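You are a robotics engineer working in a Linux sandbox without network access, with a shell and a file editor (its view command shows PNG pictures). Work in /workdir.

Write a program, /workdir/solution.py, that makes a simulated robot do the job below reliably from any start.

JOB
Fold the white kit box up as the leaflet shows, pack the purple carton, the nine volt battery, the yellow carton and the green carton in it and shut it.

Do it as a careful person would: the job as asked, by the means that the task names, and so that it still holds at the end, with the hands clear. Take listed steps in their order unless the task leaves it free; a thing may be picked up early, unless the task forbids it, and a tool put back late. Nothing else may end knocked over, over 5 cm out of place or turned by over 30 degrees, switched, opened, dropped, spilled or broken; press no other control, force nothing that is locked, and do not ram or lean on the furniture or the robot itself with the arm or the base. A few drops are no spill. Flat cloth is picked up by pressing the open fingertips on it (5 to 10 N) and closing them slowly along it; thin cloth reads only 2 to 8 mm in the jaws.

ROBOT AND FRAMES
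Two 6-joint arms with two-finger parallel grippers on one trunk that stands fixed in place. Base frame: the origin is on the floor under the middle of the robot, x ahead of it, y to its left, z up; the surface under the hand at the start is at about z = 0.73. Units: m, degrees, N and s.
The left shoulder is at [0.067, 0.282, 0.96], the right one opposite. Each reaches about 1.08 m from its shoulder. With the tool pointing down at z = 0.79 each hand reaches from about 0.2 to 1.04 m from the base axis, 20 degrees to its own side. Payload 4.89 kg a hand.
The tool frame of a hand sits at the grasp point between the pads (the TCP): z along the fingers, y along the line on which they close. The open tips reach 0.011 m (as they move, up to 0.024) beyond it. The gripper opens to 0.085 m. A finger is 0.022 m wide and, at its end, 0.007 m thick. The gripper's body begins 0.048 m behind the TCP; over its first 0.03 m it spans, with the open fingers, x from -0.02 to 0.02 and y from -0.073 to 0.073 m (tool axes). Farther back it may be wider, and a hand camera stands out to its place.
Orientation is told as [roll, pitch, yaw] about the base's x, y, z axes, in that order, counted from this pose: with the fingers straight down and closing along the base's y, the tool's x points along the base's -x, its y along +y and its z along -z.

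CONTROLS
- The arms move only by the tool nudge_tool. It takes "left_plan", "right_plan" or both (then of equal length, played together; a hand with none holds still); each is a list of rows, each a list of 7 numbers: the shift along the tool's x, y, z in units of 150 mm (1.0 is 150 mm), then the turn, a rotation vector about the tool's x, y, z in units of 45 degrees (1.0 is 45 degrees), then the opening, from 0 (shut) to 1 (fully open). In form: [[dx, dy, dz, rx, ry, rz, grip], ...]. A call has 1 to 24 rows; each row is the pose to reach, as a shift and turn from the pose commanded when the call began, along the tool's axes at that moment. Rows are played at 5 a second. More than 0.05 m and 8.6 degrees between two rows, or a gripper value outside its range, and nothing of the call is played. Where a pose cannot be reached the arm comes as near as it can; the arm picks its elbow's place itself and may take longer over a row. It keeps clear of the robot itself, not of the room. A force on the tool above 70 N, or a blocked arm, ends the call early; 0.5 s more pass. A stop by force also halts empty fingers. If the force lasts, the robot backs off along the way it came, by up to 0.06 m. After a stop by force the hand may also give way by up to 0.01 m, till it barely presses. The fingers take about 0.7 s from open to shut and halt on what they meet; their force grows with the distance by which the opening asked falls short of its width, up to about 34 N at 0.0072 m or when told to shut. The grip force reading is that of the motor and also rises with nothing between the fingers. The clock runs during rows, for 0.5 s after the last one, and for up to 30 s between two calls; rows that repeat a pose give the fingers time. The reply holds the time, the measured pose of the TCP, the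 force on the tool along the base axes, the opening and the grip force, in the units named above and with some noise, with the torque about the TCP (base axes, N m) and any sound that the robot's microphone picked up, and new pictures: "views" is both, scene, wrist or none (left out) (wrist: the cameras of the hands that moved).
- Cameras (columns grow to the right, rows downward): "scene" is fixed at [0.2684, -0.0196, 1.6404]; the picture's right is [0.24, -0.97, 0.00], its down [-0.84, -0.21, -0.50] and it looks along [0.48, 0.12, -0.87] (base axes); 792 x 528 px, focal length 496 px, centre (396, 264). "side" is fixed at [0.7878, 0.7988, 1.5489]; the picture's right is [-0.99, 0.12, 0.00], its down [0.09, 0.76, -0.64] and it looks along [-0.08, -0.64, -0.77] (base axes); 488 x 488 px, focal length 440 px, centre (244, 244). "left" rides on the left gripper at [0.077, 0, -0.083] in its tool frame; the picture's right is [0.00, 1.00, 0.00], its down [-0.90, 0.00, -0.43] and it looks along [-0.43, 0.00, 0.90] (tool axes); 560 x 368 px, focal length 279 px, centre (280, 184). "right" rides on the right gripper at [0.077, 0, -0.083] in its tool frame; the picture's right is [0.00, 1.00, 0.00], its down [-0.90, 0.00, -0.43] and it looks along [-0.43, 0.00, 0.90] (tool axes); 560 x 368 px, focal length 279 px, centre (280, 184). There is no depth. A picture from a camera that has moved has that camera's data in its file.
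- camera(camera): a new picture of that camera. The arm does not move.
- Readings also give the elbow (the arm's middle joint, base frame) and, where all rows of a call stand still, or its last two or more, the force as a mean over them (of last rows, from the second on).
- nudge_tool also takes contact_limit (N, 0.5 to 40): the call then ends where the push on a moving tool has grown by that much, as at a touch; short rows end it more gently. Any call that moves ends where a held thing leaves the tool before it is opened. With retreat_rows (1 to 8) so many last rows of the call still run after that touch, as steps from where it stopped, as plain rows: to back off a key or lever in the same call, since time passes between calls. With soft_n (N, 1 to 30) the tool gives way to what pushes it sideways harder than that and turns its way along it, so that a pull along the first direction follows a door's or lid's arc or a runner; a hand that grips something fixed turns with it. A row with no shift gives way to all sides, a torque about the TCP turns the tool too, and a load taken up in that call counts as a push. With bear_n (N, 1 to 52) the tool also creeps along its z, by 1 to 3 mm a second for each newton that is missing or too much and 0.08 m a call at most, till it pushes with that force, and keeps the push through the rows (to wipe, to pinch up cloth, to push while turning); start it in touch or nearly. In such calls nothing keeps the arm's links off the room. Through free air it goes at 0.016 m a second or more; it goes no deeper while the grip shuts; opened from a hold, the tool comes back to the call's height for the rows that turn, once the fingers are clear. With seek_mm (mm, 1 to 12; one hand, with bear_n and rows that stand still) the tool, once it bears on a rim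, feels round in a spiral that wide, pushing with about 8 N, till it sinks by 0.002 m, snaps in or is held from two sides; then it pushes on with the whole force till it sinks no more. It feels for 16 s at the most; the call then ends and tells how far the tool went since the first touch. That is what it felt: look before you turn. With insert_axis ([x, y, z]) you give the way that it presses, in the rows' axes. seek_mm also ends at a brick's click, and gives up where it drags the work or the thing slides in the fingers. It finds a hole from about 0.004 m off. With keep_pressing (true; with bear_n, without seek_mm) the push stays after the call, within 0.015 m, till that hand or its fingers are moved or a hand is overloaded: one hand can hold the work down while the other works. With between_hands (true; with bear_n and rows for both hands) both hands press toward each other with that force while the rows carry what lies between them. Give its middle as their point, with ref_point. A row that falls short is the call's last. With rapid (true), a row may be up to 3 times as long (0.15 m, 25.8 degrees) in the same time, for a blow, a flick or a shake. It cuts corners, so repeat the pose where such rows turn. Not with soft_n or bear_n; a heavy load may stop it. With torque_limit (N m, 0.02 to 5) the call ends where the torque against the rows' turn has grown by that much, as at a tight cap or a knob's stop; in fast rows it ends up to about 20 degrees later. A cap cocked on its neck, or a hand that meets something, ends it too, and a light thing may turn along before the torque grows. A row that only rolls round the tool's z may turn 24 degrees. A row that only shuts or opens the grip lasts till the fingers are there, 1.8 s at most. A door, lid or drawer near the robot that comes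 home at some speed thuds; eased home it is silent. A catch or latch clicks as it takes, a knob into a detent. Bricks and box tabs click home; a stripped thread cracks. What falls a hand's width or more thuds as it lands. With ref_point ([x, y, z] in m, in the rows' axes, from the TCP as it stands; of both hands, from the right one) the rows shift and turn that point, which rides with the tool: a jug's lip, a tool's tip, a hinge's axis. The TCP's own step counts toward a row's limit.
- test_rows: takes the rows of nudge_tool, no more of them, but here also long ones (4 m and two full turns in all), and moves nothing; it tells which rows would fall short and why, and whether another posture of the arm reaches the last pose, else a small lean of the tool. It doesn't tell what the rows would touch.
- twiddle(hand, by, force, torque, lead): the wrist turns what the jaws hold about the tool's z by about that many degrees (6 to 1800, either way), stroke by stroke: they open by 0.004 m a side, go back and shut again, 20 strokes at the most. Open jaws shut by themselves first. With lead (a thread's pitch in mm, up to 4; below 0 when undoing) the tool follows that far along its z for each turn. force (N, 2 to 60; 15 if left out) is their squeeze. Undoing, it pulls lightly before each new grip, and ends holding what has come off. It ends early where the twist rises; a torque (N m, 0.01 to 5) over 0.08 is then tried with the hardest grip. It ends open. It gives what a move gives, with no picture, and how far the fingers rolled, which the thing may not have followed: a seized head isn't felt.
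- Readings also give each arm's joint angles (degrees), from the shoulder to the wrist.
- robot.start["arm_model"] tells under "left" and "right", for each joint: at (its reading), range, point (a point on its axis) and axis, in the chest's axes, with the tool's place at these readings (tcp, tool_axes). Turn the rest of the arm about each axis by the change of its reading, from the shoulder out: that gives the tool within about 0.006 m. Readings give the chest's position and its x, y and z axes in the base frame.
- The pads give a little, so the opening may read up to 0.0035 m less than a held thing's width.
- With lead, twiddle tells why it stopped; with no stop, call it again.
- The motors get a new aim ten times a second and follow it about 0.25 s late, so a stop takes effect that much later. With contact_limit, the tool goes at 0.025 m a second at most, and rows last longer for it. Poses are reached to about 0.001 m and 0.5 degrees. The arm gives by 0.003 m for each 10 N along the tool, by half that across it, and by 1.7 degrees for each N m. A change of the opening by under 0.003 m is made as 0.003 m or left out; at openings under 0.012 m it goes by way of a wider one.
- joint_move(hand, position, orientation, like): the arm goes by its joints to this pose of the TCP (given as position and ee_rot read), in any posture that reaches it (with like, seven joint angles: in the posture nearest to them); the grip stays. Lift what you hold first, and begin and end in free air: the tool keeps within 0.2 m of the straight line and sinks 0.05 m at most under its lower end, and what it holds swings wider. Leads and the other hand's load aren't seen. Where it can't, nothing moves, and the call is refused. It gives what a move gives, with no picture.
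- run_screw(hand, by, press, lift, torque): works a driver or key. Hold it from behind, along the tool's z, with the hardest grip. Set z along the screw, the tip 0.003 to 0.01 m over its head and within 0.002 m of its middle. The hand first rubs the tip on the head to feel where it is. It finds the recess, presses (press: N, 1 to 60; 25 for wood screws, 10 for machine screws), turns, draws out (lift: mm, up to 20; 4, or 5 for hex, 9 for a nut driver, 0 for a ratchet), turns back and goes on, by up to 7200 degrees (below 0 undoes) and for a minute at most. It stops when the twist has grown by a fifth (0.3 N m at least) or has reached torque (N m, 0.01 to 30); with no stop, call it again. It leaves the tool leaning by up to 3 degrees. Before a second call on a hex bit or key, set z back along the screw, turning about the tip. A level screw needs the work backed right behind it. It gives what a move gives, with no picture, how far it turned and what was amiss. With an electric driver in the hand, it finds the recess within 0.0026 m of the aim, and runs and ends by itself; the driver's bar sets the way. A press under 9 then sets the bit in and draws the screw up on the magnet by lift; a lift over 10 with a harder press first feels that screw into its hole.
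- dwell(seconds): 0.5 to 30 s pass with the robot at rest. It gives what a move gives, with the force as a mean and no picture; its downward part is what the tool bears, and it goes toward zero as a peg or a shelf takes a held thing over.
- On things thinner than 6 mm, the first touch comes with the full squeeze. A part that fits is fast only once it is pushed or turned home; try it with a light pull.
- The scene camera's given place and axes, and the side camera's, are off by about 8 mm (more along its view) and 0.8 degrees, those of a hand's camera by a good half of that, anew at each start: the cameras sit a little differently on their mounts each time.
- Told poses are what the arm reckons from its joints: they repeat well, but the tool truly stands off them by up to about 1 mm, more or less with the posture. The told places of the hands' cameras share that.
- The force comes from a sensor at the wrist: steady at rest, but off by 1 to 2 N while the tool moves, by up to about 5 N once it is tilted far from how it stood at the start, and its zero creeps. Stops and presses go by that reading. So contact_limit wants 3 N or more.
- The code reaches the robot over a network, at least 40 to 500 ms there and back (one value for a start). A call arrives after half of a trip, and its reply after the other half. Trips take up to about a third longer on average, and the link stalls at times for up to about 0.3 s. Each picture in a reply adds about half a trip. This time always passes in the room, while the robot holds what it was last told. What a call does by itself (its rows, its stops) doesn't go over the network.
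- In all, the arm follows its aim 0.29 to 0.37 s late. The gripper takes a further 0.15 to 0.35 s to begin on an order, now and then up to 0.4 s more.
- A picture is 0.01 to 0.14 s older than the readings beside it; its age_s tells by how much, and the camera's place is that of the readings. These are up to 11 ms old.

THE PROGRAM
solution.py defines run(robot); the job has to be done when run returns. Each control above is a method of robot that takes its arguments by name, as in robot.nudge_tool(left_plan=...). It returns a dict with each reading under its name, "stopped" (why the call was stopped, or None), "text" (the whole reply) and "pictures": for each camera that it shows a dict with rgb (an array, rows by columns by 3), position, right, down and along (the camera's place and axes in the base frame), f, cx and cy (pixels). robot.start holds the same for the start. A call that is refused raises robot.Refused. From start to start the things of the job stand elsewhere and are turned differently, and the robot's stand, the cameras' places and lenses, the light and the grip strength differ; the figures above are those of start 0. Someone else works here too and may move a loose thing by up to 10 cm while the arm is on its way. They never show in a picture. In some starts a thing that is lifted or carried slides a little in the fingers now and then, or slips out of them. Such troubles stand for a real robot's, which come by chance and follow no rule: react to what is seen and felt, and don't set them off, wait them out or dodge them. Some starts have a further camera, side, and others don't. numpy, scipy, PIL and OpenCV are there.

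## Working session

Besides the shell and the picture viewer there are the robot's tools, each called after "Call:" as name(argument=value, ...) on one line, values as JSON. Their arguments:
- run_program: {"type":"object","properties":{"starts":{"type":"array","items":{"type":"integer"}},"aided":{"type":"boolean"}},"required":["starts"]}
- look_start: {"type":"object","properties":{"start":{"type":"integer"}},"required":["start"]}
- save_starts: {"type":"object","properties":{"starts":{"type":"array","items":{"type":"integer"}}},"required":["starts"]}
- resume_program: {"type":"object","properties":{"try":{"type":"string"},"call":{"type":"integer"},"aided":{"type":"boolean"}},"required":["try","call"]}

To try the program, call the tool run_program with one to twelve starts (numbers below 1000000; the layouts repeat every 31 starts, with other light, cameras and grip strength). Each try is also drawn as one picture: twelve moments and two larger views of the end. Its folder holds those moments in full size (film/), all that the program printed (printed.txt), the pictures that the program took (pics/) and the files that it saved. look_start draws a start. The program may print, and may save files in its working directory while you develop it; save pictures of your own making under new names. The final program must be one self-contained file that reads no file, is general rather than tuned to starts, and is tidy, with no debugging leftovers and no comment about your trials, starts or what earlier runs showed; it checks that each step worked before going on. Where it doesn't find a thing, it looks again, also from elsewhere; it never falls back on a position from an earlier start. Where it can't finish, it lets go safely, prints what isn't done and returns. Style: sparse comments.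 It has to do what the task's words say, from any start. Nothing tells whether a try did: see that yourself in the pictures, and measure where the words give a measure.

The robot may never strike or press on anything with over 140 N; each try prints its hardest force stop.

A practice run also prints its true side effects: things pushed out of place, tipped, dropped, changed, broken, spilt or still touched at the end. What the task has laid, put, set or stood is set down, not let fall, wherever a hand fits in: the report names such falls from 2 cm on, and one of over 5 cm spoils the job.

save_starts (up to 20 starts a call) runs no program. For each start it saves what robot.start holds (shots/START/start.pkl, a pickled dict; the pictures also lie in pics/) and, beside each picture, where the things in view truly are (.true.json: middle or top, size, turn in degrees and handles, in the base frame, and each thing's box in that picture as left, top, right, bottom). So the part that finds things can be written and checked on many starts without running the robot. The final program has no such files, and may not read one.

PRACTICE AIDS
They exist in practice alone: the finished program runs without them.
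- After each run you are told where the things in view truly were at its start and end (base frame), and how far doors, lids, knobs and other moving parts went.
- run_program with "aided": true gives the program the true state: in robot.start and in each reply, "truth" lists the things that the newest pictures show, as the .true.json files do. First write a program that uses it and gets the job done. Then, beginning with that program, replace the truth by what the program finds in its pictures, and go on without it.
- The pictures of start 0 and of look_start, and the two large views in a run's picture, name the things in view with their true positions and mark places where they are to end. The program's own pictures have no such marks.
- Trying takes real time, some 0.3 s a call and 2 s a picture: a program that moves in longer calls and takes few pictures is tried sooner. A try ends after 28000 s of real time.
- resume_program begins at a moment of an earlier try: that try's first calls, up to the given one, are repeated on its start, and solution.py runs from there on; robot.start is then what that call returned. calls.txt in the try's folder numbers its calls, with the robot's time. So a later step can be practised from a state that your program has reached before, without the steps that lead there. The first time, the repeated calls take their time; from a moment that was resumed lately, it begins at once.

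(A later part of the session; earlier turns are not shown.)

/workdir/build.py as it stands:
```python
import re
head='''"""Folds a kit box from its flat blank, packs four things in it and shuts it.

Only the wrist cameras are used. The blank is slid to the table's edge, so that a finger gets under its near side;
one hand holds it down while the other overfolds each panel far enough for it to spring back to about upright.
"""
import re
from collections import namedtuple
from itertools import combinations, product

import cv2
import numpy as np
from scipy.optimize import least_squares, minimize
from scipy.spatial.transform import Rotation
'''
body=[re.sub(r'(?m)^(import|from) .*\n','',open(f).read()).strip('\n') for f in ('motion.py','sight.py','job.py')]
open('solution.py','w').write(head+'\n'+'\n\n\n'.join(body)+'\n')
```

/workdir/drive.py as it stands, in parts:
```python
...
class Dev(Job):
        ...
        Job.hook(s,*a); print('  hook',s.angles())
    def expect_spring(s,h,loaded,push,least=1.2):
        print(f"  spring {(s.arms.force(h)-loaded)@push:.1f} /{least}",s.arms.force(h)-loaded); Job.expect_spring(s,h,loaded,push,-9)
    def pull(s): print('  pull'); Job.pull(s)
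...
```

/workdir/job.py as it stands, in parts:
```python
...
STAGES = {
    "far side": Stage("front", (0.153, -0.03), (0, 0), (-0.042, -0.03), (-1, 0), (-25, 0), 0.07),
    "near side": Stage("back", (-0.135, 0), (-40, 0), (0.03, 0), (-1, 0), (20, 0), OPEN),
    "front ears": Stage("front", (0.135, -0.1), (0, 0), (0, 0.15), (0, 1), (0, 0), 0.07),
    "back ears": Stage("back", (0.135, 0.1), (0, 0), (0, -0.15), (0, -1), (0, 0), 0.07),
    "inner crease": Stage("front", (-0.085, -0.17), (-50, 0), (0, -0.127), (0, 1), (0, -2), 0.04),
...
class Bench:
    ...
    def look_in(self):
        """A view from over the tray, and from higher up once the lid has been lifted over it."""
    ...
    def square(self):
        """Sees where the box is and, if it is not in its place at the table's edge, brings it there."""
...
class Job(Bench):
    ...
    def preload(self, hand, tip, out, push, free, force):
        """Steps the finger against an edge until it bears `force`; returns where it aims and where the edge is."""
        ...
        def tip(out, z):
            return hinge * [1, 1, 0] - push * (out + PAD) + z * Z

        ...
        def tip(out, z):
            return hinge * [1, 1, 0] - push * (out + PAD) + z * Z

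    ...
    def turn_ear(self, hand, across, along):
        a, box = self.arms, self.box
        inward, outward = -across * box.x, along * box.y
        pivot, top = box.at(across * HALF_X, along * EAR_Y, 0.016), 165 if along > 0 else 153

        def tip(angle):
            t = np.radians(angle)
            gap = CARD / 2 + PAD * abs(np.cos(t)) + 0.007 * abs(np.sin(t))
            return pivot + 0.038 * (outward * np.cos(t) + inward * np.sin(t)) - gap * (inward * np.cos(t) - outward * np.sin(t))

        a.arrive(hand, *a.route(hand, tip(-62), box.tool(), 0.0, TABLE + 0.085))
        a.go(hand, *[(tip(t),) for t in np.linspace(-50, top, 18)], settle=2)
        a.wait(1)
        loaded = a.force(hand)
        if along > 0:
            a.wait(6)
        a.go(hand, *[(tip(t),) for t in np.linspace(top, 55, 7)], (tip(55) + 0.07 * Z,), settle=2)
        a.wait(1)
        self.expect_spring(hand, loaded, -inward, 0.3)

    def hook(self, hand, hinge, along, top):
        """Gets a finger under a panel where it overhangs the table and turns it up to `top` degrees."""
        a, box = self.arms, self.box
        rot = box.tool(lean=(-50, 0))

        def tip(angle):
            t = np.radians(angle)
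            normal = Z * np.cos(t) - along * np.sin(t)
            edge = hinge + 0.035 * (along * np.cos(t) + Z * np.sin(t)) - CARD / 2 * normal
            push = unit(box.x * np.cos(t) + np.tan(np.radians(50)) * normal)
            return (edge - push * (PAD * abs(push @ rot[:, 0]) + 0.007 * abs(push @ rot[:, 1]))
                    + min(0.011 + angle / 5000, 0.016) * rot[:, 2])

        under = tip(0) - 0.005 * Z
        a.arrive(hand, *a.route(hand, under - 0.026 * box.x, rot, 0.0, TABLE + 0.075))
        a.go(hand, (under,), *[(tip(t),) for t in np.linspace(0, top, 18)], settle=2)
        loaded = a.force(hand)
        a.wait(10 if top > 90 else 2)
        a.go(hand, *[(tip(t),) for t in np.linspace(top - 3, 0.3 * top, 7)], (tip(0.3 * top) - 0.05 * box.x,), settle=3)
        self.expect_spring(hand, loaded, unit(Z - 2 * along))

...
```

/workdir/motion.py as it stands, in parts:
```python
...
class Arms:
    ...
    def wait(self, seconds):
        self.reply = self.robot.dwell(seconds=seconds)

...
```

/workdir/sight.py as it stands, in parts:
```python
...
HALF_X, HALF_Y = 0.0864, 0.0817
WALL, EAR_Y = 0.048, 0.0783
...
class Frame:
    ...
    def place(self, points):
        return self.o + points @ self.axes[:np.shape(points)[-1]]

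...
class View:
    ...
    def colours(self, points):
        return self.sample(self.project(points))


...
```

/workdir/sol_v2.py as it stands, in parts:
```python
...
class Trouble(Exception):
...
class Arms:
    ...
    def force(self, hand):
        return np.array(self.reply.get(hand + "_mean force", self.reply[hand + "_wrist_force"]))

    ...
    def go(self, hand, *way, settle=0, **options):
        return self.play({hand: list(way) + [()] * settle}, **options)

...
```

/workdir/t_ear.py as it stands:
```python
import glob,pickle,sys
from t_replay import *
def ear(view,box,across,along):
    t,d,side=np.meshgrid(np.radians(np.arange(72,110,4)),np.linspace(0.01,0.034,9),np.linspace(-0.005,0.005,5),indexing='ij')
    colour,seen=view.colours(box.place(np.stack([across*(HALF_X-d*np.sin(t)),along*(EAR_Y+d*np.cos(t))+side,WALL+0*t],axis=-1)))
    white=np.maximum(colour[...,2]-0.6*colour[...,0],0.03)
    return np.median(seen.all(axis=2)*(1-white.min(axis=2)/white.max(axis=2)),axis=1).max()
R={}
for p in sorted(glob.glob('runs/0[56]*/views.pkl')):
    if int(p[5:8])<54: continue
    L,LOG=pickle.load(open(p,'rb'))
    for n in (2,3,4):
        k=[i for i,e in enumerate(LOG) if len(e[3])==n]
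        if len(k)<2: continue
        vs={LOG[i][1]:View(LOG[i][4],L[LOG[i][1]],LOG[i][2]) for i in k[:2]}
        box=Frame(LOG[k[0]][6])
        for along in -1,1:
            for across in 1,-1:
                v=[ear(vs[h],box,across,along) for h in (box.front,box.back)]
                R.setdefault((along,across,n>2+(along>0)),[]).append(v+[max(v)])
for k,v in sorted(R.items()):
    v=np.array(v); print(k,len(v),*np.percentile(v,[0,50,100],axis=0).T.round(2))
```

```bash
cd /workdir && sed -n 262,560p job.py
```

```text
        for _ in range(6):
            box = self.locate()
            front, middle, lid = (self.home.local(box.at(0, y)) for y in (-0.17, 0, 0.22))
            if abs(middle[0]) < 0.005 and abs(lid[0]) < 0.007 and abs(front[0]) < 0.007 and abs(middle[1]) < 0.015:
                return box
            if self.folded:
                self.tow()
            elif not self.clear_way():
                self.pull()
        raise Trouble("the box would not slide to its place")

    def taken(self, home, lid_home):
        """How far each cell is from where the box will slide and the hands will work."""
        zone = fill(home.place(WORK))
        for frame in self.box.way_to(home):
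            zone |= fill(frame.place(SWEPT))
        for frame in home.way_to(lid_home):
            zone |= fill(frame.place(SWEPT))
        return distance_to(zone)

    def in_the_way(self, item, taken):
        return lookup(taken, item.corners()).min() < 0.012 or lookup(taken, item.foot) < 0.03

    def parking(self, hand, near, taken, others):
        """The nearest free spot on this hand's side, or None."""
        free = ((taken > 0.055) & (self.table.inside(GRID) > 0.045) & (self.table.leaflet > 0.085)
                & (distance_to(~self.table.bare) > 0.04) & (GRID[..., 1] * SIDE[hand] > 0.08)
                & (np.linalg.norm(GRID[..., :2] - [0.06, 0.42 * SIDE[hand]], axis=-1) < 0.895))
        for foot in others:
            free &= np.linalg.norm(GRID - foot, axis=-1) > 0.1
        spots = GRID[free]
        return spots[np.linalg.norm(spots - near, axis=1).argmin()] if len(spots) else None

    def rehearse(self, box, name, worker):
        """Asks the robot whether its arms can take the poses of this fold together."""
        stage, holder = STAGES[name], OTHER[worker]
        hold = box.at(*stage.spot), box.tool(stage.camera_side, stage.tilt), stage.opening
        work = [(box.at(*stage.point) + offset @ box.axes, box.tool(lean=stage.lean), 0.0)
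                for offset in np.array([(-0.025, 0, 0.075), (-0.025, 0, -0.01), (-0.055, 0, 0), (0, 0, 0)])]
        return self.arms.can_play({worker: [waiting(box, worker)] * 2 + work, holder: [waiting(box, holder)] + [hold] * 5})

    def casting(self, box, names):
        """Which hand works in each of these folds with the box in this place, or None if one cannot be done."""
        cast = {}
        for name in names:
            cast[name] = next((hand for spare, hand in workers(box, name) if spare > 0 and self.rehearse(box, name, hand)), None)
            if cast[name] is None:
                return None
        return cast

    def lid_homes(self, home):
        """Places along the table's edge for folding the lid, the best first."""
        homes = [home.moved(0, -shift) for shift in np.arange(0, 0.25, 0.02)]
        return sorted((box for box in homes if self.table.inside(box.at(0, -0.11)) > 0), key=lambda box: strain(box, LID_STAGES))

    def choose_home(self):
        """Picks the place at the table's edge that is within reach and needs the fewest things moved."""
        table, options = self.table, []
        for item in self.items:
            table.bare |= fill(item.corners()[:4], 0.03) & table.top
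        yaw = bearing(table.along * np.sign(table.along @ self.box.y))
        for along in np.arange(table.end + 0.2, table.end + 0.7, 0.01):
            home = Frame((*((table.edge + OVERHANG) * table.inward + along * table.along)[:2], yaw))
            if table.inside(np.array([home.at(0, -0.225), home.at(0, 0.365)])).min() > 0:
                lid_home = self.lid_homes(home)[0]
                cost = (400 * max(strain(home, TRAY_STAGES), strain(lid_home, LID_STAGES))
                        + 10 * abs(home.at(0, 0.06)[1]) + 10 * np.linalg.norm(lid_home.o - home.o))
                options.append((cost, home, lid_home))

        def total(option):
            cost, *homes = option
            taken, feet = self.taken(*homes), [item.foot for item in self.items]
            for i, item in enumerate(self.items):
                if self.in_the_way(item, taken):
                    spot = self.parking(HANDS[int(feet[i][1] < 0)], feet[i], taken, feet[:i] + feet[i + 1:])
                    cost, feet[i] = (cost + 1.5, feet[i]) if spot is None else (cost + 0.4, spot)
            return cost

        for _, home, _ in sorted(sorted(options, key=lambda option: option[0])[:26], key=total):
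            tray = self.casting(home, TRAY_STAGES)
            for lid_home in self.lid_homes(home) if tray else ():
                lid = self.casting(lid_home, LID_STAGES)
                if lid:
                    self.home, self.lid_home, self.pack_home = home, lid_home, lid_home.moved(0.03, 0)
                    self.cast = {**tray, **lid}
                    return
        raise Trouble("no place at the table's edge is within reach of both arms")

    def clear_way(self):
        taken = self.taken(self.home, self.lid_home)
        blocking = [item for item in self.items if self.in_the_way(item, taken)]
        for item in blocking:
            self.park(item)
        return blocking

    def finger_room(self, item, tip, rot, width):
        """How far each finger may stand off the item before it meets a wall or another item."""
        points = tip + np.array([(x, y, 0) for x in (-PAD, 0, PAD) for y in (-width / 2 - 0.007, width / 2 + 0.007)]) @ rot.T
        room = [-cv2.pointPolygonTest(footprint(other.corners()), tuple(point[:2]), True)
                for other in self.items if other is not item for point in points]
        if self.folded:
            from_walls = (np.abs(self.box.local(points)[:, :2]) - [HALF_X, EAR_Y]).max(axis=1)
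            room += list(from_walls * (-1 if self.floor(item) > TABLE else 1) - 0.01)
        return min(room)

    def crowding(self, tip, rot, packing=False):
        """By how much the gripper or its camera comes too near the leaflet or the raised lid."""
        bulk = tip + np.array([(0.105, 0, -0.12), (0, 0.075, -0.06), (0, -0.075, -0.06)]) @ rot.T
        room = lookup(self.table.leaflet, bulk)
        if packing or "back" in self.folded:
            x, y, _ = self.pack_home.local(bulk).T
            room = np.minimum(room, np.maximum(np.abs(x) - 0.085, np.abs(y - 0.19) - 0.055))
        return max(0, 0.025 - room.min())

    def stance(self, item):
        """The best way to take the item."""
        (centre, axes), base, options = item.pose, item.corners()[:, 2].min(), []
        grips = [(across, way * unit(np.cross(axes[across], Z))) for across in range(3) for way in (1, -1)
                 if abs(axes[across, 2]) < 0.7]
        for hand, (across, ahead), lean in product(HANDS, grips, (0, 10, 20, 30)):
            if abs(bearing(ahead)) < 130:
                rot, width = tool(-ahead, -lean * ahead), item.size[across]
                tip = np.append(centre[:2], max(base + GRIP_HEIGHT + 0.6 * PAD * np.sin(np.radians(lean)), centre[2] - 0.004))
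                reach = min(reach_margin(hand, tip - gap * rot[:, 2], rot) for gap in (0, 0.1))
                margin = self.finger_room(item, tip, rot, width)
                cost = (lean / 30 + (0.8, 0, 1.2)[across] + 5 * abs(axes[across, 2]) + abs(bearing(ahead)) / 400
                        + abs(wrap(bearing(ahead) - bearing(-self.arms.aim[hand][1][:, 0]))) / 600
                        + 200 * max(0, 0.012 - reach) + 80 * self.crowding(tip, rot)
                        + 250 * max(0, 0.006 - margin) - 2 * SIDE[hand] * np.clip(centre[1] / 0.08, -1, 1))
                options.append((cost, Stance(hand, tip, rot, width, np.clip(margin - 0.002, 0.004, 0.013))))
        return min(options, key=lambda option: option[0])[1]

    def approach(self, item):
        """Brings a hand just over the item, following it if it has moved."""
        gap = 0.11
        for _ in range(9):
            hand, tip, rot, *_ = self.stance(item)
            self.rest(OTHER[hand])
            self.arms.arrive(hand, *self.way(hand, tip - gap * rot[:, 2], rot, OPEN))
            seen = self.still_there(item, self.view(hand))
            if not seen and gap > 0.1:
                self.inspect(item)
            stance = self.stance(item)
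            settled = (seen and stance.hand == hand and np.linalg.norm(stance.tip - tip) < 0.025
                       and np.abs(stance.rot - rot).max() < 0.3)
            if settled and gap < 0.1:
                return stance
            gap = 0.06 if settled else 0.11
        raise Trouble(f"no hand could be brought over the {item.name}")

    def take(self, item):
        a = self.arms
        for _ in range(5):
            hand, tip, rot, width, margin = self.approach(item)
            opening = min(OPEN, width + 2 * margin)
            ready = tip - (tip_reach(width) - tip_reach(opening)) * rot[:, 2]
            a.go(hand, (ready - 0.05 * rot[:, 2], rot, opening))
            if a.go(hand, (ready,), step=0.005, settle=1, contact_limit=5):
                self.carrier = hand
                a.grip(hand, width - 0.006)
                hold = Hold(hand, width, Pose((item.pose.centre - a.tip(hand)) @ rot * [1, 0, 1], item.pose.axes @ rot))
                if abs(a.width(hand) - width) < 0.0035 and self.carry(hold, [(a.aim[hand][0] + 0.03 * Z,)], step=0.008):
                    return hold
            self.release(hand, opening)
        raise Trouble(f"the {item.name} could not be picked up")

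    def holding(self, hold):
        return self.arms.width(hold.hand) > hold.width - 0.0035

    def carry(self, hold, way, **options):
        """False if the thing has slipped out or met something."""
        return self.arms.arrive(hold.hand, *way, laden=True, **options) and self.holding(hold)

    def release(self, hand, opening):
        a = self.arms
        a.grip(hand, opening, check=False)
        self.carrier = None
        a.arrive(hand, (a.aim[hand][0] - 0.07 * a.aim[hand][1][:, 2],), check=False)

    def lower(self, item, hold, goal, rot):
        """Carries the item to `goal`, a point of the surface it is to lie on; False if it is held up on the way down."""
        a, hand, along = self.arms, hold.hand, rot[:, 0]
        held = Pose(rot @ hold.pose.centre, hold.pose.axes @ rot.T)
        height = -item.corners(held)[:, 2].min()
        down = goal - held.centre * [1, 1, 0] + height * Z
        free = self.carry(hold, self.way(hand, down + 0.06 * Z, rot, None, height - GRIP_HEIGHT), step=0.025)
        for gap, step in (0.012, 0.005), (-0.004, 0.002):
            if free:
                tip = a.aim[hand][0]
                x, y, _ = down - item.slide(self.view(hand), Pose(tip + held.centre, held.axes), along) * along
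                free = (self.carry(hold, [(np.array([x, y, tip[2]]),)], step=0.005)
                        and a.go(hand, (np.array([x, y, down[2] + gap]),), step=step, settle=1, contact_limit=3, laden=True))
        item.pose = item.resting(*(a.tip(hand) + held.centre)[:2], bearing(held.axes[0]), goal[2])
        return a.tip(hand)[2] < down[2] + 0.014 or not self.holding(hold)

    def leave(self, item, hold):
        """Lets go and sees how the item lies."""
        self.release(hold.hand, hold.width + 0.008)
        self.arms.arrive(hold.hand, (None, None, OPEN))
        if not self.spot(item, [self.view(hold.hand)], 0.82, 0.04):
            self.inspect(item)

    def put_aside(self, item, hold):
        """Sets it on the table, turned so that it is easy to take and tipped so that it comes to lie flat."""
        hand, now = hold.hand, bearing(-self.arms.aim[hold.hand][1][:, 0])
        others = [other.foot for other in self.items if other is not item]
        goal = self.parking(hand, item.foot, self.taken(self.home, self.lid_home), others)
        if goal is None:  # Leave it where the other hand can take it on.
            inward, y = self.table.inward, -0.08 * SIDE[hand]
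            goal = np.array([(self.table.edge + 0.08 - y * inward[1]) / inward[0], y, TABLE])

        def awkward(yaw):
            rot = tool(-heading(yaw))
            grips = wrap(bearing(rot @ hold.pose.axes[1]) + np.array([90, -90]))
            later = min(self.crowding(goal, tool(-heading(grip)), True) for grip in grips if abs(grip) < 120)
            return self.crowding(goal, rot) + later + abs(yaw - now) / 20000

        ahead = heading(min(range(-120, 121, 10), key=awkward))
        rots = [tool(-ahead, -lean * ahead) for lean in (0, 10, 20, 30, 38, -10, -20, -30, -38)]
        rots = [rot for rot in rots if reach_margin(hand, goal + 0.07 * Z, rot) > 0] or rots
        self.lower(item, hold, goal, max(rots, key=lambda rot: round(abs(rot[2] @ hold.pose.axes[2]), 3)))
        self.leave(item, hold)

    def park(self, item):
        for _ in range(5):
            hold = self.take(item)
            self.put_aside(item, hold)
            if not self.in_the_way(item, self.taken(self.home, self.lid_home)):
                return self.rest(hold.hand)
        raise Trouble(f"the {item.name} could not be put aside")


class Job(Bench):
    def hold(self, hand, stage):
        """Keeps the card pressed to the table under the open fingertips."""
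        a, rot = self.arms, self.box.tool(stage.camera_side, stage.tilt)
        tip = self.box.at(*stage.spot, CARD + PAD * np.linalg.norm(rot[:2, 2]))
        a.arrive(hand, *a.route(hand, tip + 0.02 * Z, rot, stage.opening, TABLE + 0.1))
        if not a.touch(hand, -0.032 * Z, 5):
            raise Trouble("no card under the holding hand")
        self.bear(hand, 36)

    def bear(self, hand, force):
        # The arm gives more along the tool than across it; pressing this way keeps the tips from wandering.
        way = unit(-self.arms.aim[hand][1][2] * [1, 1, 2])
        self.arms.go(hand, settle=12, bear_n=force, keep_pressing=True, insert_axis=list(way))

    def fold(self, name):
        """One hand holds the card down while the other creases it."""
        a, stage = self.arms, STAGES[name]
        box = self.square()
        worker = self.cast[name]
        self.hold(OTHER[worker], stage)
        views = [self.view(worker)]
        if self.refit(views)[1] > 0.75 and fit_box(views, box, box_edges(self.folded), reaches=(4, 2))[1] < 0.4:
            raise Trouble("the box moved before it was held")
        if name.endswith(("side", "wing")):
            x, length, top = (HALF_X, SIDE_LENGTH, 166) if name.endswith("side") else (WING_X, WING_LENGTH, 170)
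            if name.startswith("far"):
                self.fold_flat(worker, box.at(x, stage.point[1], CARD / 2), -box.x, length, top, -box.x)
            else:
                self.fold_overhanging(worker, box.at(-x, stage.point[1], CARD / 2), box.x, length, top)
        elif name.endswith("ears"):
            for across in 1, -1:
                self.turn_ear(worker, across, np.sign(stage.point[1]))
        elif name == "inner crease":
            # Creased first, this fold leads the roll, so that the tabs pass over the floor.
            self.hook(worker, box.at(-0.082, INNER_Y, CARD / 2), -box.y, 75)
        elif name == "front wall":
            self.hook(worker, box.at(-0.0835, -HALF_Y, CARD / 2), -box.y, 75)
        elif name == "inner wall":
            self.roll_over(worker, stage.point[0])
            self.latch(worker)
        elif name == "flap":
            # Only creased: its spring against the front wall is what keeps the lid shut.
            self.fold_flat(worker, box.at(0, FLAP_Y, CARD / 2), -box.y, WING_LENGTH, 98, box.y)
        else:
            self.hook(worker, box.at(-HALF_X, HALF_Y, CARD / 2), box.y, 93)
            a.go(worker, (box.at(-0.17, 0.3, 0.1), box.tool(lean=(-20, 0))))
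        self.folded.append(name)
        self.rest(worker)
        self.let_go(OTHER[worker])
        if name == "inner wall":
            box = self.square()
            if not is_latched(self.look_in(), box):
                self.folded.pop()
                raise Trouble("the inner wall did not latch")

    def expect_spring(self, hand, loaded, push, least=1.2):
        """A panel that has been bent pushed back, and that force is gone now that the hand has left it."""
        if (self.arms.force(hand) - loaded) @ push < least:
            raise Trouble("the panel was not felt to bend")

    def preload(self, hand, tip, out, push, free, force):
        """Steps the finger against an edge until it bears `force`; returns where it aims and where the edge is."""
        a = self.arms
        for _ in range(7):
            a.go(hand, (tip(out),), settle=2)
            felt = (free - a.force(hand)) @ push
```

```bash
cd /workdir && cat motion.py; grep -n "^def \|^class " sight.py; sed -n '/^def is_latched/,$p' sight.py
```

```text
import re

import numpy as np
from scipy.spatial.transform import Rotation

X, Y, Z = np.eye(3)
DOWN = np.diag([-1.0, 1.0, -1.0])
HANDS = ("left", "right")
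SIDE = {"left": 1.0, "right": -1.0}
OTHER = {"left": "right", "right": "left"}
OPEN = 0.085
PAD = 0.011  # half a finger's width


class Trouble(Exception):
    pass


def unit(v):
    v = np.asarray(v, float)
    return v / np.linalg.norm(v)


def heading(degrees):
    a = np.radians(degrees)
    return np.array([np.cos(a), np.sin(a), 0.0])


def bearing(v):
    return np.degrees(np.arctan2(v[1], v[0]))


def wrap(degrees, period=360.0):
    return (degrees + period / 2) % period - period / 2


def tool(camera_side=-X, lean=(0.0, 0.0, 0.0)):
    """Fingers down, the wrist tipped toward `lean` by its length in degrees."""
    x = unit(camera_side)
    upright = np.column_stack([x, np.cross(-Z, x), -Z])
    return Rotation.from_rotvec(np.radians(np.cross(Z, lean))).as_matrix() @ upright


def tip_reach(width):
    """How far the fingertips stand beyond the TCP at this opening."""
    return 0.011 + 0.914 * (np.sqrt(0.0571 ** 2 - (width / 2 - 0.0049) ** 2) - 0.043)


def reach_margin(hand, tip, rot):
    """By how much the arm could stretch further than this pose needs."""
    side, z = SIDE[hand], rot[:, 2]
    wrist = tip - 0.266 * z - [0.06, 0.42 * side, 0.96]
    radial = np.sqrt(max(wrist[0] ** 2 + wrist[1] ** 2 - 0.134 ** 2, 1e-6))
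    ahead = heading(bearing(wrist) + side * np.degrees(np.arctan2(0.134, radial)))
    joint = wrist - 0.0997 * unit(np.cross(z, np.cross(Z, ahead)))
    return 0.8165 - np.hypot(joint @ ahead, joint[2])


def within_reach(hand, tip, rot):
    while reach_margin(hand, tip, rot) < 0.01:
        tip = tip + 0.005 * unit([0.06, 0.42 * SIDE[hand], tip[2]] - tip)
    return tip


class Arms:
    """Moves the hands through waypoints (fingertip, orientation, opening) given in the base frame."""

    def __init__(self, robot):
        self.robot, self.reply, self.clicks = robot, robot.start, 0
        self.aim = {h: [None, None, float(np.clip(self.width(h), 0, OPEN))] for h in HANDS}
        self.sync(*HANDS)

    def rot(self, hand):
        return Rotation.from_euler("xyz", self.reply[hand + "_ee_rot"], degrees=True).as_matrix() @ DOWN

    def tcp(self, hand):
        return np.array(self.reply[hand + "_position"])

    def tip(self, hand):
        return self.tcp(hand) + tip_reach(self.aim[hand][2]) * self.rot(hand)[:, 2]

    def width(self, hand):
        return self.reply[hand + "_width"]

    def force(self, hand):
        return np.array(self.reply.get(hand + "_mean force", self.reply[hand + "_wrist_force"]))

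    def sync(self, *hands):
        for hand in hands:
            self.aim[hand][:2] = self.tip(hand), self.rot(hand)

    def _rows(self, ways, step, turn):
        rows, now = {h: [] for h in ways}, {h: self.aim[h] for h in ways}
        for i in range(max(map(len, ways.values()))):
            goal, spin, count = {}, {}, 1
            for h, way in ways.items():
                point = tuple(way[i]) if i < len(way) else ()
                goal[h] = [old if new is None else new for old, new in zip(now[h], point + (None,) * 3)]
                spin[h] = Rotation.from_matrix(now[h][1].T @ goal[h][1]).as_rotvec()
                count = max(count, np.linalg.norm(goal[h][0] - now[h][0]) / step,
                            np.degrees(np.linalg.norm(spin[h])) / turn)
            count = int(np.ceil(count - 1e-6))
            for h in ways:
                (p0, r0, w0), (p1, _, w1) = now[h], goal[h]
                rows[h] += [[p0 + (p1 - p0) * f, r0 @ Rotation.from_rotvec(spin[h] * f).as_matrix(), w0 + (w1 - w0) * f]
                            for f in np.arange(1, count + 1) / count]
            now = goal
        return rows

    def _plan(self, hand, rows):
        p0, r0, w0 = self.aim[hand]
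        start = p0 - tip_reach(w0) * r0[:, 2]
        return [[*map(float, r0.T @ (p - tip_reach(w) * r[:, 2] - start) / 0.15),
                 *map(float, np.degrees(Rotation.from_matrix(r0.T @ r).as_rotvec()) / 45),
                 float(np.clip(w / OPEN, 0, 1))] for p, r, w in rows]

    def play(self, ways, step=0.035, turn=8.0, check=True, laden=False, **options):
        """True if all rows were played; False after a touch or, when laden, a slip."""
        rows = self._rows(ways, step, turn)
        for first in range(0, max(map(len, rows.values())), 24):
            part = {h: r[first:first + 24] for h, r in rows.items()}
            try:
                self.reply = self.robot.nudge_tool(**{h + "_plan": self._plan(h, r) for h, r in part.items()}, **options)
            except self.robot.Refused as refusal:
                raise Trouble(f"a move was refused: {refusal}")
            self.clicks += self.reply["text"].count("click")
            for h in part:
                self.aim[h] = list(part[h][-1])
            if self.reply["stopped"]:
                self.sync(*HANDS)
                slipped, row = "left the tool" in self.reply["text"], re.search(r"in row (\d+)", self.reply["text"])
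                if slipped and row and not laden:
                    rest = {h: r[min(first + int(row[1]), len(r)) - 1:] for h, r in rows.items()}
                    return self.play(rest, step, turn, check, **options)
                if slipped or "contact_limit" in options:
                    return False
                raise Trouble(f"a move was stopped: {self.reply['stopped']}")
            for h in part if check and "bear_n" not in options else ():
                if np.linalg.norm(self.tip(h) - self.aim[h][0]) > 0.012 + 0.0004 * np.linalg.norm(self.force(h)):
                    self.sync(*part)
                    raise Trouble(f"the {h} hand fell short of its aim")
        return True

    def wait(self, seconds):
        self.reply = self.robot.dwell(seconds=seconds)

    def can_play(self, ways):
        return "short" not in self.robot.test_rows(**{h + "_plan": self._plan(h, way) for h, way in ways.items()})["text"]

    def arrive(self, hand, *way, **options):
        """Ends at rest in free air, where the reading is the pose commanded."""
        played = self.go(hand, *way, settle=3, **options)
        self.sync(hand)
        return played

    def go(self, hand, *way, settle=0, **options):
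        return self.play({hand: list(way) + [()] * settle}, **options)

    def shift(self, hand, by, **options):
        return self.go(hand, (self.aim[hand][0] + by,), **options)

    def grip(self, hand, width, **options):
        """Sets the opening with the wrist at rest."""
        tip, rot, before = self.aim[hand]
        return self.go(hand, (tip + (tip_reach(width) - tip_reach(before)) * rot[:, 2], rot, width), settle=2, **options)

    def touch(self, hand, by, limit=3):
        return not self.shift(hand, by, step=0.002, contact_limit=limit)

    def route(self, hand, tip, rot, width, height):
        """Up, across with the yaw passing through zero, and down."""
        p0, r0, _ = self.aim[hand]
        high0, high1 = (within_reach(hand, np.append(p[:2], max(p[2], height)), r) for p, r in ((p0, r0), (tip, rot)))
        way = [(high0,)] if height > p0[2] + 0.001 else []
        if abs(bearing(-r0[:, 0]) - bearing(-rot[:, 0])) > 150:
            way.append(((high0 + high1) / 2, DOWN))
        return way + [(high1, rot, width), (tip,)]
29:def mirrored(half):
36:class Frame:
66:class Lens:
73:class View:
113:def cells(points):
118:def mosaic(views, measure, height=0.0):
125:def cardness(colour):
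129:def edge_points(lines, spacing=0.005):
140:def box_edges(folded=()):
153:def spot_box(views, edges, near=None):
179:def match_edges(view, points, outward, reach):
201:def fit_box(views, box, edges, lenses=(), reaches=(12, 8, 4, 2)):
227:def is_latched(view, box):
234:def is_shut(views, box):
245:def fill(points, grow=0.0):
251:def distance_to(mask):
255:def chroma(colour):
260:def balance(views, box):
268:class Table:
306:def lookup(chart, points):
316:class Item:
418:def make_items():
def is_latched(view, box):
    """Whether the front wall's top is where only its tabs can keep it."""
    points, outward = edge_points([np.array(RIM[0])])
    _, _, found, in_sight = match_edges(view, box.place(points), outward @ box.axes, 4)
    return found.sum() >= 0.4 * in_sight.sum()


def is_shut(views, box):
    """Whether the outline in these views is rather that of a lid that lies down than of one that stands ajar."""

    def agreement(slope):
        side = np.array([(0.0833, HALF_Y - d * np.cos(slope), 0.051 + d * np.sin(slope)) for d in (0.14, 0.005)])
        front = np.array(RIM[0])
        return fit_box(views, box, edge_points([front, side, front * [-1, -1, 1], side[::-1] * [-1, 1, 1]]))[1]

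    return max(map(agreement, np.radians([-4, -1]))) > max(0.5, *map(agreement, np.radians([4, 9, 15, 25])))


def fill(points, grow=0.0):
    """The cells inside a polygon, grown by so many metres."""
    mask = cv2.fillPoly(np.zeros(GRID.shape[:2], np.uint8), [cells(points)], 1)
    return distance_to(mask) <= grow


def distance_to(mask):
    return cv2.distanceTransform(np.uint8(mask == 0), cv2.DIST_L2, 5) * CELL


def chroma(colour):
    logs = np.log(colour + 0.02)
    return logs[..., ::2] - logs[..., 1:2]


def balance(views, box):
    """Takes each camera's white from the blank."""
    points = GRID[fill(box.place(0.8 * BLANK))]
    for lens in {view.lens for view in views}:
        shots = [view.colours(points) for view in views if view.lens is lens]
        lens.white = lens.white * np.percentile(np.vstack([colour[seen] for colour, seen in shots]), 60, axis=0)


class Table:
    """The table's near edge, its right end, the bare wood and the leaflet."""

    def __init__(self, views, box):
        blank = fill(box.place(BLANK), 0.008)
        shots = [view.colours(GRID[fill(box.place(BLANK), 0.05) & ~blank]) for view in views]
        around = np.vstack([colour[seen] for colour, seen in shots])
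        self.wood = np.median(around[(around[:, 0] > 1.3 * around[:, 2]) & (around[:, 0] > 0.4)], axis=0)
        share, count = mosaic(views, self.woodness)
        signs, middle = np.where((count > 0) & ~blank, 2 * share - 1, 0), box.at(0, 0.07)
        self.inward, self.edge = self._border(signs, middle, np.arange(-60, 60, 0.5), 0.34)
        self.along, self.end = self._border(signs, middle, [bearing(self.inward) + 90], 0.7)
        self.top = self.inside(GRID) > 0
        self.bare = self.top & ((share > 0.3) | blank)
        grey, _ = mosaic(views, lambda colour: np.linalg.norm(chroma(colour), axis=-1) < 0.2)
        paper = cv2.morphologyEx(np.uint8(self.top & ~self.bare & (grey > 0.4)), cv2.MORPH_OPEN, np.ones((17, 17)))
        for _ in range(8):
            paper = cv2.dilate(paper, np.ones((3, 3))) & ~self.bare
        self.leaflet = distance_to(paper)

    def inside(self, points):
        return np.minimum(points @ self.inward - self.edge, points @ self.along - self.end)

    def woodness(self, colour):
        tint = np.linalg.norm(chroma(colour) - chroma(self.wood), axis=-1)
        return np.clip((0.27 - tint) / 0.1, 0, 1) * np.clip((colour[..., 0] / self.wood[0] - 0.45) / 0.2, 0, 1)

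    @staticmethod
    def _border(signs, middle, angles, farthest):
        """The straight line behind which the wood begins: its inward normal and its offset."""
        points, values, best = GRID[signs != 0] - middle, signs[signs != 0], (-np.inf,)
        for angle in angles:
            profile, bins = np.histogram(points @ heading(angle), np.arange(-farthest, 0, 0.002), weights=values)
            score = np.convolve(profile, np.repeat([1, -1], 12), "valid")
            best = max(best, (score.max(), angle, bins[score.argmax() + 12]))
        return heading(best[1]), middle @ heading(best[1]) + best[2]


def lookup(chart, points):
    column, row = np.moveaxis(np.clip(cells(points), 0, np.array(chart.shape[::-1]) - 1), -1, 0)
    return chart[row, column]


CORNERS = np.array([(x, y, z) for z in (-0.5, 0.5) for x, y in ((0.5, 0.5), (-0.5, 0.5), (-0.5, -0.5), (0.5, -0.5))])
COMPASS = np.array([heading(angle)[:2] for angle in range(0, 360, 15)])
Pose = namedtuple("Pose", "centre axes")  # the axes are rows: along the length, the width and the thickness


class Item:
    def __init__(self, name, size, hues, saturations):
        self.name, self.size, self.hues, self.saturations = name, np.array(size), hues, saturations
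        self.pose = None

    @property
    def foot(self):
        return np.append(self.pose.centre[:2], TABLE)

    @property
    def flat(self):
        return self.pose.axes[2, 2] > 0.999

    def corners(self, pose=None):
        centre, axes = pose or self.pose
        return centre + (CORNERS * self.size) @ axes

    def resting(self, x, y, yaw, base=TABLE, upright=2):
        """The pose on a level surface, with this one of its axes upright."""
        axes = np.insert([heading(yaw), heading(yaw + 90)], upright, Z, axis=0)
        return Pose(np.array([x, y, base + self.size[upright] / 2]), axes)

    def patches(self, view):
        """Outlines of what has the item's colour: without and with its shaded sides, and joined across glare."""
        hsv = cv2.cvtColor(np.float32(view.rgb / view.lens.white), cv2.COLOR_RGB2HSV)
        shaded = cv2.inRange(hsv, (0, 0, 0), (360, 1, 0.27)) & np.uint8(255 * view.clear)
        scale = view.f / (view.told[2] - TABLE)
        for saturation in self.saturations:
            mask = cv2.inRange(hsv, (self.hues[0], saturation, 0.08), (self.hues[1], 1, 9))
            mask = cv2.morphologyEx(cv2.medianBlur(mask, 3), cv2.MORPH_CLOSE, np.ones((5, 5)))
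            grown = mask.copy()
            for _ in range(int(0.011 * scale)):
                grown |= cv2.dilate(grown, np.ones((3, 3))) & shaded
            for image in [mask] + [grown] * int(grown.sum() > 1.02 * mask.sum()):
                parts = [part[:, 0] for part in cv2.findContours(image, cv2.RETR_EXTERNAL, cv2.CHAIN_APPROX_SIMPLE)[0]
                         if cv2.contourArea(part) > 80]
                pairs = [pair for pair in map(np.vstack, combinations(parts, 2)) if np.ptp(pair, axis=0).max() < 0.1 * scale]
                yield from (np.float32(cv2.convexHull(part)[:, 0]) for part in parts + pairs)

    def overlap(self, view, patch, pose):
        shape = cv2.convexHull(np.float32(view.project(self.corners(pose))))
        common = cv2.intersectConvexConvex(shape, patch)[0]
        return common / (cv2.contourArea(patch) + cv2.contourArea(shape) - common)

    def sightings(self, view, whole, base=TABLE, upright=2):
        """Resting poses at which the item would fill a patch of its colour, with how well it does."""
        for patch in self.patches(view):
            if whole and not view.sample(patch + 2 * np.sign(patch - patch.mean(axis=0)))[1].all():
                continue

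            def miss(place):
                return -self.overlap(view, patch, self.resting(*place, base, upright))

            middle = view.ground((patch.min(axis=0) + patch.max(axis=0)) / 2, base + self.size[upright] / 2)
            best = min((np.append(middle[:2], yaw) for yaw in range(0, 180, 10)), key=miss)
            for guess in (best, best + [0, 0, 90]) if miss(best) < -0.4 else ():
                simplex = guess + np.vstack([np.zeros(3), np.diag([0.003, 0.003, 6])])
                fit = minimize(miss, guess, method="Nelder-Mead", options={"initial_simplex": simplex, "maxfev": 90})
                yield -fit.fun, self.resting(*fit.x, base, upright)

    def matches(self, shots, pose):
        """For each view and its patches: how well the pose covers the best one, and that patch."""
        return [max(((self.overlap(view, patch, pose), patch) for patch in patches), key=lambda pair: pair[0], default=(0, None))
                for view, patches in shots]

    def refine(self, shots, guess, tilt=None):
        """Fits the pose's outline to the patches; it stays level unless a tilt is given to start from."""
        free = np.array([1, 1, 0, 0, 0, 1]) if tilt is None else np.ones(6)

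        def posed(change):
            return Pose(guess.centre + (free * change)[:3], Rotation.from_rotvec((free * change)[3:]).apply(guess.axes))

        def misses(change):
            corners = self.corners(posed(change))
            return np.concatenate([(view.project(corners) @ COMPASS.T).max(axis=0) - (patch @ COMPASS.T).max(axis=0)
                                   for (view, _), (match, patch) in zip(shots, chosen) if match > 0]
                                  + [[1000 * min(0, corners[:, 2].min() - TABLE)]])

        change = np.append(np.zeros(3), np.zeros(3) if tilt is None else tilt)
        for _ in range(2):
            chosen = self.matches(shots, posed(change))
            change = least_squares(misses, change, loss="soft_l1", x_scale=[0.002] * 3 + [0.1] * 3, max_nfev=12).x
        return np.mean([match for match, _ in self.matches(shots, posed(change))]) + 0.06 * (tilt is None), posed(change)

    def lie(self, views, floor):
        """The pose, however tumbled, that best explains several views from close by, and how well it does."""
        shots, fits = [(view, list(self.patches(view))) for view in views], [(0, None)]
        for upright in range(3):
            hits = [hit for view in views for hit in self.sightings(view, False, floor, upright)
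                    if np.linalg.norm(hit[1].centre - self.pose.centre) < 0.08]
            for _, guess in sorted(hits, key=lambda hit: -hit[0])[:3]:
                tilts = 0.45 * np.delete(guess.axes, upright, axis=0)
                fits += [self.refine(shots, guess, tilt) for tilt in (None, np.zeros(3), *tilts, *-tilts)]
        return max(fits, key=lambda fit: fit[0])

    def slide(self, view, pose, along):
        """How far from `pose` the held item sits between the pads."""
        fits = [(self.overlap(view, patch, Pose(pose.centre + by * along, pose.axes)), by)
                for patch in self.patches(view) for by in np.arange(-0.025, 0.0251, 0.001)]
        return max(fits + [(0.65, 0.0)])[1]


def make_items():
    return [Item("purple carton", (0.060, 0.053, 0.017), (225, 280), (0.18, 0.09)),
            Item("nine volt battery", (0.049, 0.026, 0.018), (175, 210), (0.25, 0.11)),
            Item("yellow carton", (0.062, 0.036, 0.020), (37, 58), (0.45, 0.17)),
            Item("green carton", (0.066, 0.044, 0.018), (120, 165), (0.2, 0.09))]
```

```bash
cd /workdir && cat ed.py && python - <<'E'
from ed import F
import re
s=open('job.py').read()
old=s[s.index("        a.wait(1)\n        loaded = a.force(hand)\n        if along > 0:"):s.index("    def hook(self")]
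new='''        if along > 0:
            a.wait(7)
        a.go(hand, *[(tip(t),) for t in np.linspace(top, 55, 7)], (tip(55) + 0.07 * Z,))

'''
s=s.replace(old,new)
old=s[s.index('''        if name == "inner wall":
            box = self.square()
            if not is_latched'''):s.index("    def preload(self")]
new='''        if name.endswith(("ears", "inner wall")) and not self.looks_folded(name):
            self.folded.pop()
            raise Trouble(f"the {name} did not stay folded")

    def looks_folded(self, name):
        box = self.square()
        if name == "inner wall":
            return is_latched(self.look_in(), box)
        view = self.view(box.front)
        return all(is_turned_in(view, box, across, np.sign(STAGES[name].point[1])) for across in (1, -1))

    def expect_spring(self, hand, loaded, push):
        """A panel that has been bent pushed back, and that force is gone now that the hand has left it."""
        if (self.arms.force(hand) - loaded) @ push < 1.2:
            raise Trouble("the panel was not felt to bend")

'''
s=s.replace(old,new)
open('job.py','w').write(s)
t=open('sight.py').read()
t=t.replace('''def is_latched(view, box):''','''def is_turned_in(view, box, across, along):
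    """Whether an edge shows where the top of this ear runs once it stands across the tray."""
    angle, out, aside = np.meshgrid(np.radians(np.arange(72, 110, 4)), np.linspace(0.01, 0.034, 9),
                                    np.linspace(-0.005, 0.005, 5), indexing="ij")
    x, y = across * (HALF_X - out * np.sin(angle)), along * (EAR_Y + out * np.cos(angle)) + aside
    colour, seen = view.colours(box.place(np.stack([x, y, np.full_like(x, WALL)], axis=-1)))
    white = np.maximum(colour[..., 2] - 0.6 * colour[..., 0], 0.03)
    return np.median(seen.all(axis=2) * (1 - white.min(axis=2) / white.max(axis=2)), axis=1).max() > 0.17


def is_latched(view, box):''')
open('sight.py','w').write(t)
d=open('drive.py').read()
d=d.replace("def expect_spring(s,h,loaded,push,least=1.2):","def expect_spring(s,h,loaded,push):").replace(" /{least}","").replace("Job.expect_spring(s,h,loaded,push,-9)","Job.expect_spring(s,h,loaded,push)")
open('drive.py','w').write(d)
E
grep -n -A14 "def turn_ear" job.py; grep -n -A16 "def turn_ear" sol_v2.py; python t_ear.py; python build.py && python -c "import solution; print('ok')"; python -m pyflakes solution.py 2>/dev/null; awk 'length>130' solution.py | wc -l; wc -l solution.py; diff sol_v2.py solution.py
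```

```text
class F:
    def __init__(s,p): s.p=p; s.s=open(p).read()
    def sub(s,a,b,n=1):
        assert a in s.s,a
        s.s=s.s.replace(a,b,n); open(s.p,'w').write(s.s)
    def cut(s,a,b,new):
        i=s.s.index(a); k=s.s.index(b,i); s.s=s.s[:i]+new+s.s[k:]; open(s.p,'w').write(s.s)
635:    def turn_ear(self, hand, across, along):
636-        a, box = self.arms, self.box
637-        inward, outward = -across * box.x, along * box.y
638-        pivot, top = box.at(across * HALF_X, along * EAR_Y, 0.016), 165 if along > 0 else 153
639-
640-        def tip(angle):
641-            t = np.radians(angle)
642-            gap = CARD / 2 + PAD * abs(np.cos(t)) + 0.007 * abs(np.sin(t))
643-            return pivot + 0.038 * (outward * np.cos(t) + inward * np.sin(t)) - gap * (inward * np.cos(t) - outward * np.sin(t))
644-
645-        a.arrive(hand, *a.route(hand, tip(-62), box.tool(), 0.0, TABLE + 0.085))
646-        a.go(hand, *[(tip(t),) for t in np.linspace(-50, top, 18)], settle=2)
647-        if along > 0:
648-            a.wait(7)
649-        a.go(hand, *[(tip(t),) for t in np.linspace(top, 55, 7)], (tip(55) + 0.07 * Z,))
1213:    def turn_ear(self, hand, across, along):
1214-        a, box = self.arms, self.box
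1215-        inward, outward = -across * box.x, along * box.y
1216-        pivot, top = box.at(across * HALF_X, along * EAR_Y, 0.016), 165 if along > 0 else 153
1217-
1218-        def tip(angle):
1219-            t = np.radians(angle)
1220-            gap = CARD / 2 + PAD * abs(np.cos(t)) + 0.007 * abs(np.sin(t))
1221-            return pivot + 0.038 * (outward * np.cos(t) + inward * np.sin(t)) - gap * (inward * np.cos(t) - outward * np.sin(t))
1222-
1223-        a.arrive(hand, *a.route(hand, tip(-62), box.tool(), 0.0, TABLE + 0.085))
1224-        a.go(hand, *[(tip(t),) for t in np.linspace(-50, top, 18)], settle=2)
1225-        if along > 0:
1226-            self.robot.dwell(seconds=7)
1227-        a.go(hand, *[(tip(t),) for t in np.linspace(top, 55, 7)], (tip(55) + 0.07 * Z,))
1228-
1229-    def hook(self, hand, hinge, along, top):
(-1, -1, False) 36 [0.02 0.03 0.06] [0.   0.   0.84] [0.02 0.03 0.84]
(-1, -1, True) 72 [0.4  0.62 0.75] [0.   0.   0.82] [0.4  0.62 0.82]
(-1, 1, False) 36 [0.04 0.07 0.11] [0. 0. 0.] [0.04 0.07 0.11]
(-1, 1, True) 72 [0.37 0.5  0.61] [0.33 0.7  0.87] [0.45 0.7  0.87]
(1, -1, False) 72 [0.01 0.02 0.04] [0.   0.02 0.05] [0.01 0.02 0.05]
(1, -1, True) 36 [0.32 0.59 0.67] [0.09 0.26 0.6 ] [0.47 0.6  0.67]
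(1, 1, False) 72 [0.05 0.27 0.54] [0.02 0.03 0.08] [0.05 0.27 0.54]
(1, 1, True) 36 [0.33 0.61 0.7 ] [0.14 0.3  0.4 ] [0.33 0.61 0.7 ]
ok
0
1464 solution.py
152a153,155
>     def wait(self, seconds):
>         self.reply = self.robot.dwell(seconds=seconds)
> 
404a408,424
> def is_turned_in(view, box, across, along):
>     """Whether an edge shows where the top of this ear runs once it stands across the tray."""
>     angle, out, aside = np.meshgrid(np.radians(np.arange(72, 110, 4)), np.linspace(0.01, 0.034, 9),
>                                     np.linspace(-0.005, 0.005, 5), indexing="ij")
>     x, y = across * (HALF_X - out * np.sin(angle)), along * (EAR_Y + out * np.cos(angle)) + aside
>     colour, seen = view.colours(box.place(np.stack([x, y, np.full_like(x, WALL)], axis=-1)))
>     white = np.maximum(colour[..., 2] - 0.6 * colour[..., 0], 0.03)
>     return np.median(seen.all(axis=2) * (1 - white.min(axis=2) / white.max(axis=2)), axis=1).max() > 0.17
> 
> 
> def is_latched(view, box):
>     """Whether the front wall's top is where only its tabs can keep it."""
>     points, outward = edge_points([np.array(RIM[0])])
>     _, _, found, in_sight = match_edges(view, box.place(points), outward @ box.axes, 4)
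>     return found.sum() >= 0.4 * in_sight.sum()
> 
> 
610c630
<     "inner crease": Stage("front", (-0.085, -0.17), (-50, 0), (0, -0.1228), (0, 1), (0, -2), 0.04),
---
>     "inner crease": Stage("front", (-0.085, -0.17), (-50, 0), (0, -0.127), (0, 1), (0, -2), 0.04),
756,757c776,777
<         """The front hand's view from over the tray, and from higher up once the lid has been lifted over it."""
<         hand, home = self.home.front, self.home
---
>         """A view from over the tray, and from higher up once the lid has been lifted over it."""
>         home = self.home
759a780
>         hand = home.front if "back" in self.folded or reach_margin(home.front, tip, rot) > -0.03 else home.back
1135a1157,1171
>         if name.endswith(("ears", "inner wall")) and not self.looks_folded(name):
>             self.folded.pop()
>             raise Trouble(f"the {name} did not stay folded")
> 
>     def looks_folded(self, name):
>         box = self.square()
>         if name == "inner wall":
>             return is_latched(self.look_in(), box)
>         view = self.view(box.front)
>         return all(is_turned_in(view, box, across, np.sign(STAGES[name].point[1])) for across in (1, -1))
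> 
>     def expect_spring(self, hand, loaded, push):
>         """A panel that has been bent pushed back, and that force is gone now that the hand has left it."""
>         if (self.arms.force(hand) - loaded) @ push < 1.2:
>             raise Trouble("the panel was not felt to bend")
1183c1219
<             self.robot.dwell(seconds=7)
---
>             a.wait(7)
1186,1187c1222
<         if (a.force(hand) - loaded) @ push < 1.2:
<             raise Trouble("the panel did not come up")
---
>         self.expect_spring(hand, loaded, push)
1226c1261
<             self.robot.dwell(seconds=7)
---
>             a.wait(7)
1245,1246c1280,1283
<         self.robot.dwell(seconds=10 if top > 90 else 2)
<         a.go(hand, *[(tip(t),) for t in np.linspace(top - 3, 0.3 * top, 7)], (tip(0.3 * top) - 0.05 * box.x,))
---
>         loaded = a.force(hand)
>         a.wait(10 if top > 90 else 2)
>         a.go(hand, *[(tip(t),) for t in np.linspace(top - 3, 0.3 * top, 7)], (tip(0.3 * top) - 0.05 * box.x,), settle=3)
>         self.expect_spring(hand, loaded, unit(Z - 2 * along))
1263c1300
<         """The other hand presses on the pinched wall till its tabs are home; this one then feels if it stays upright."""
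---
>         """The other hand presses on the pinched wall till its tabs click home."""
1277,1284c1314,1315
<         a.arrive(hand, (a.aim[hand][0] + 0.11 * Z,), (box.at(0, -0.145, 0.12), box.tool()))
<         a.arrive(hand, (None, None, 0.0), (box.at(0, -0.145, 0.042),))
<         free = a.force(hand)
<         a.go(hand, (box.at(0, -0.096, 0.042),), step=0.008, settle=3)
<         leaning = (free - a.force(hand)) @ box.y > 1.0
<         a.go(hand, (box.at(0, -0.145, 0.042),))
<         if leaning:
<             raise Trouble("the inner wall did not latch")
---
>         a.grip(hand, OPEN, check=False)
>         a.arrive(hand, (a.aim[hand][0] + 0.1 * Z,))
1369c1400
<         self.robot.dwell(seconds=5)
---
>         a.wait(5)
```

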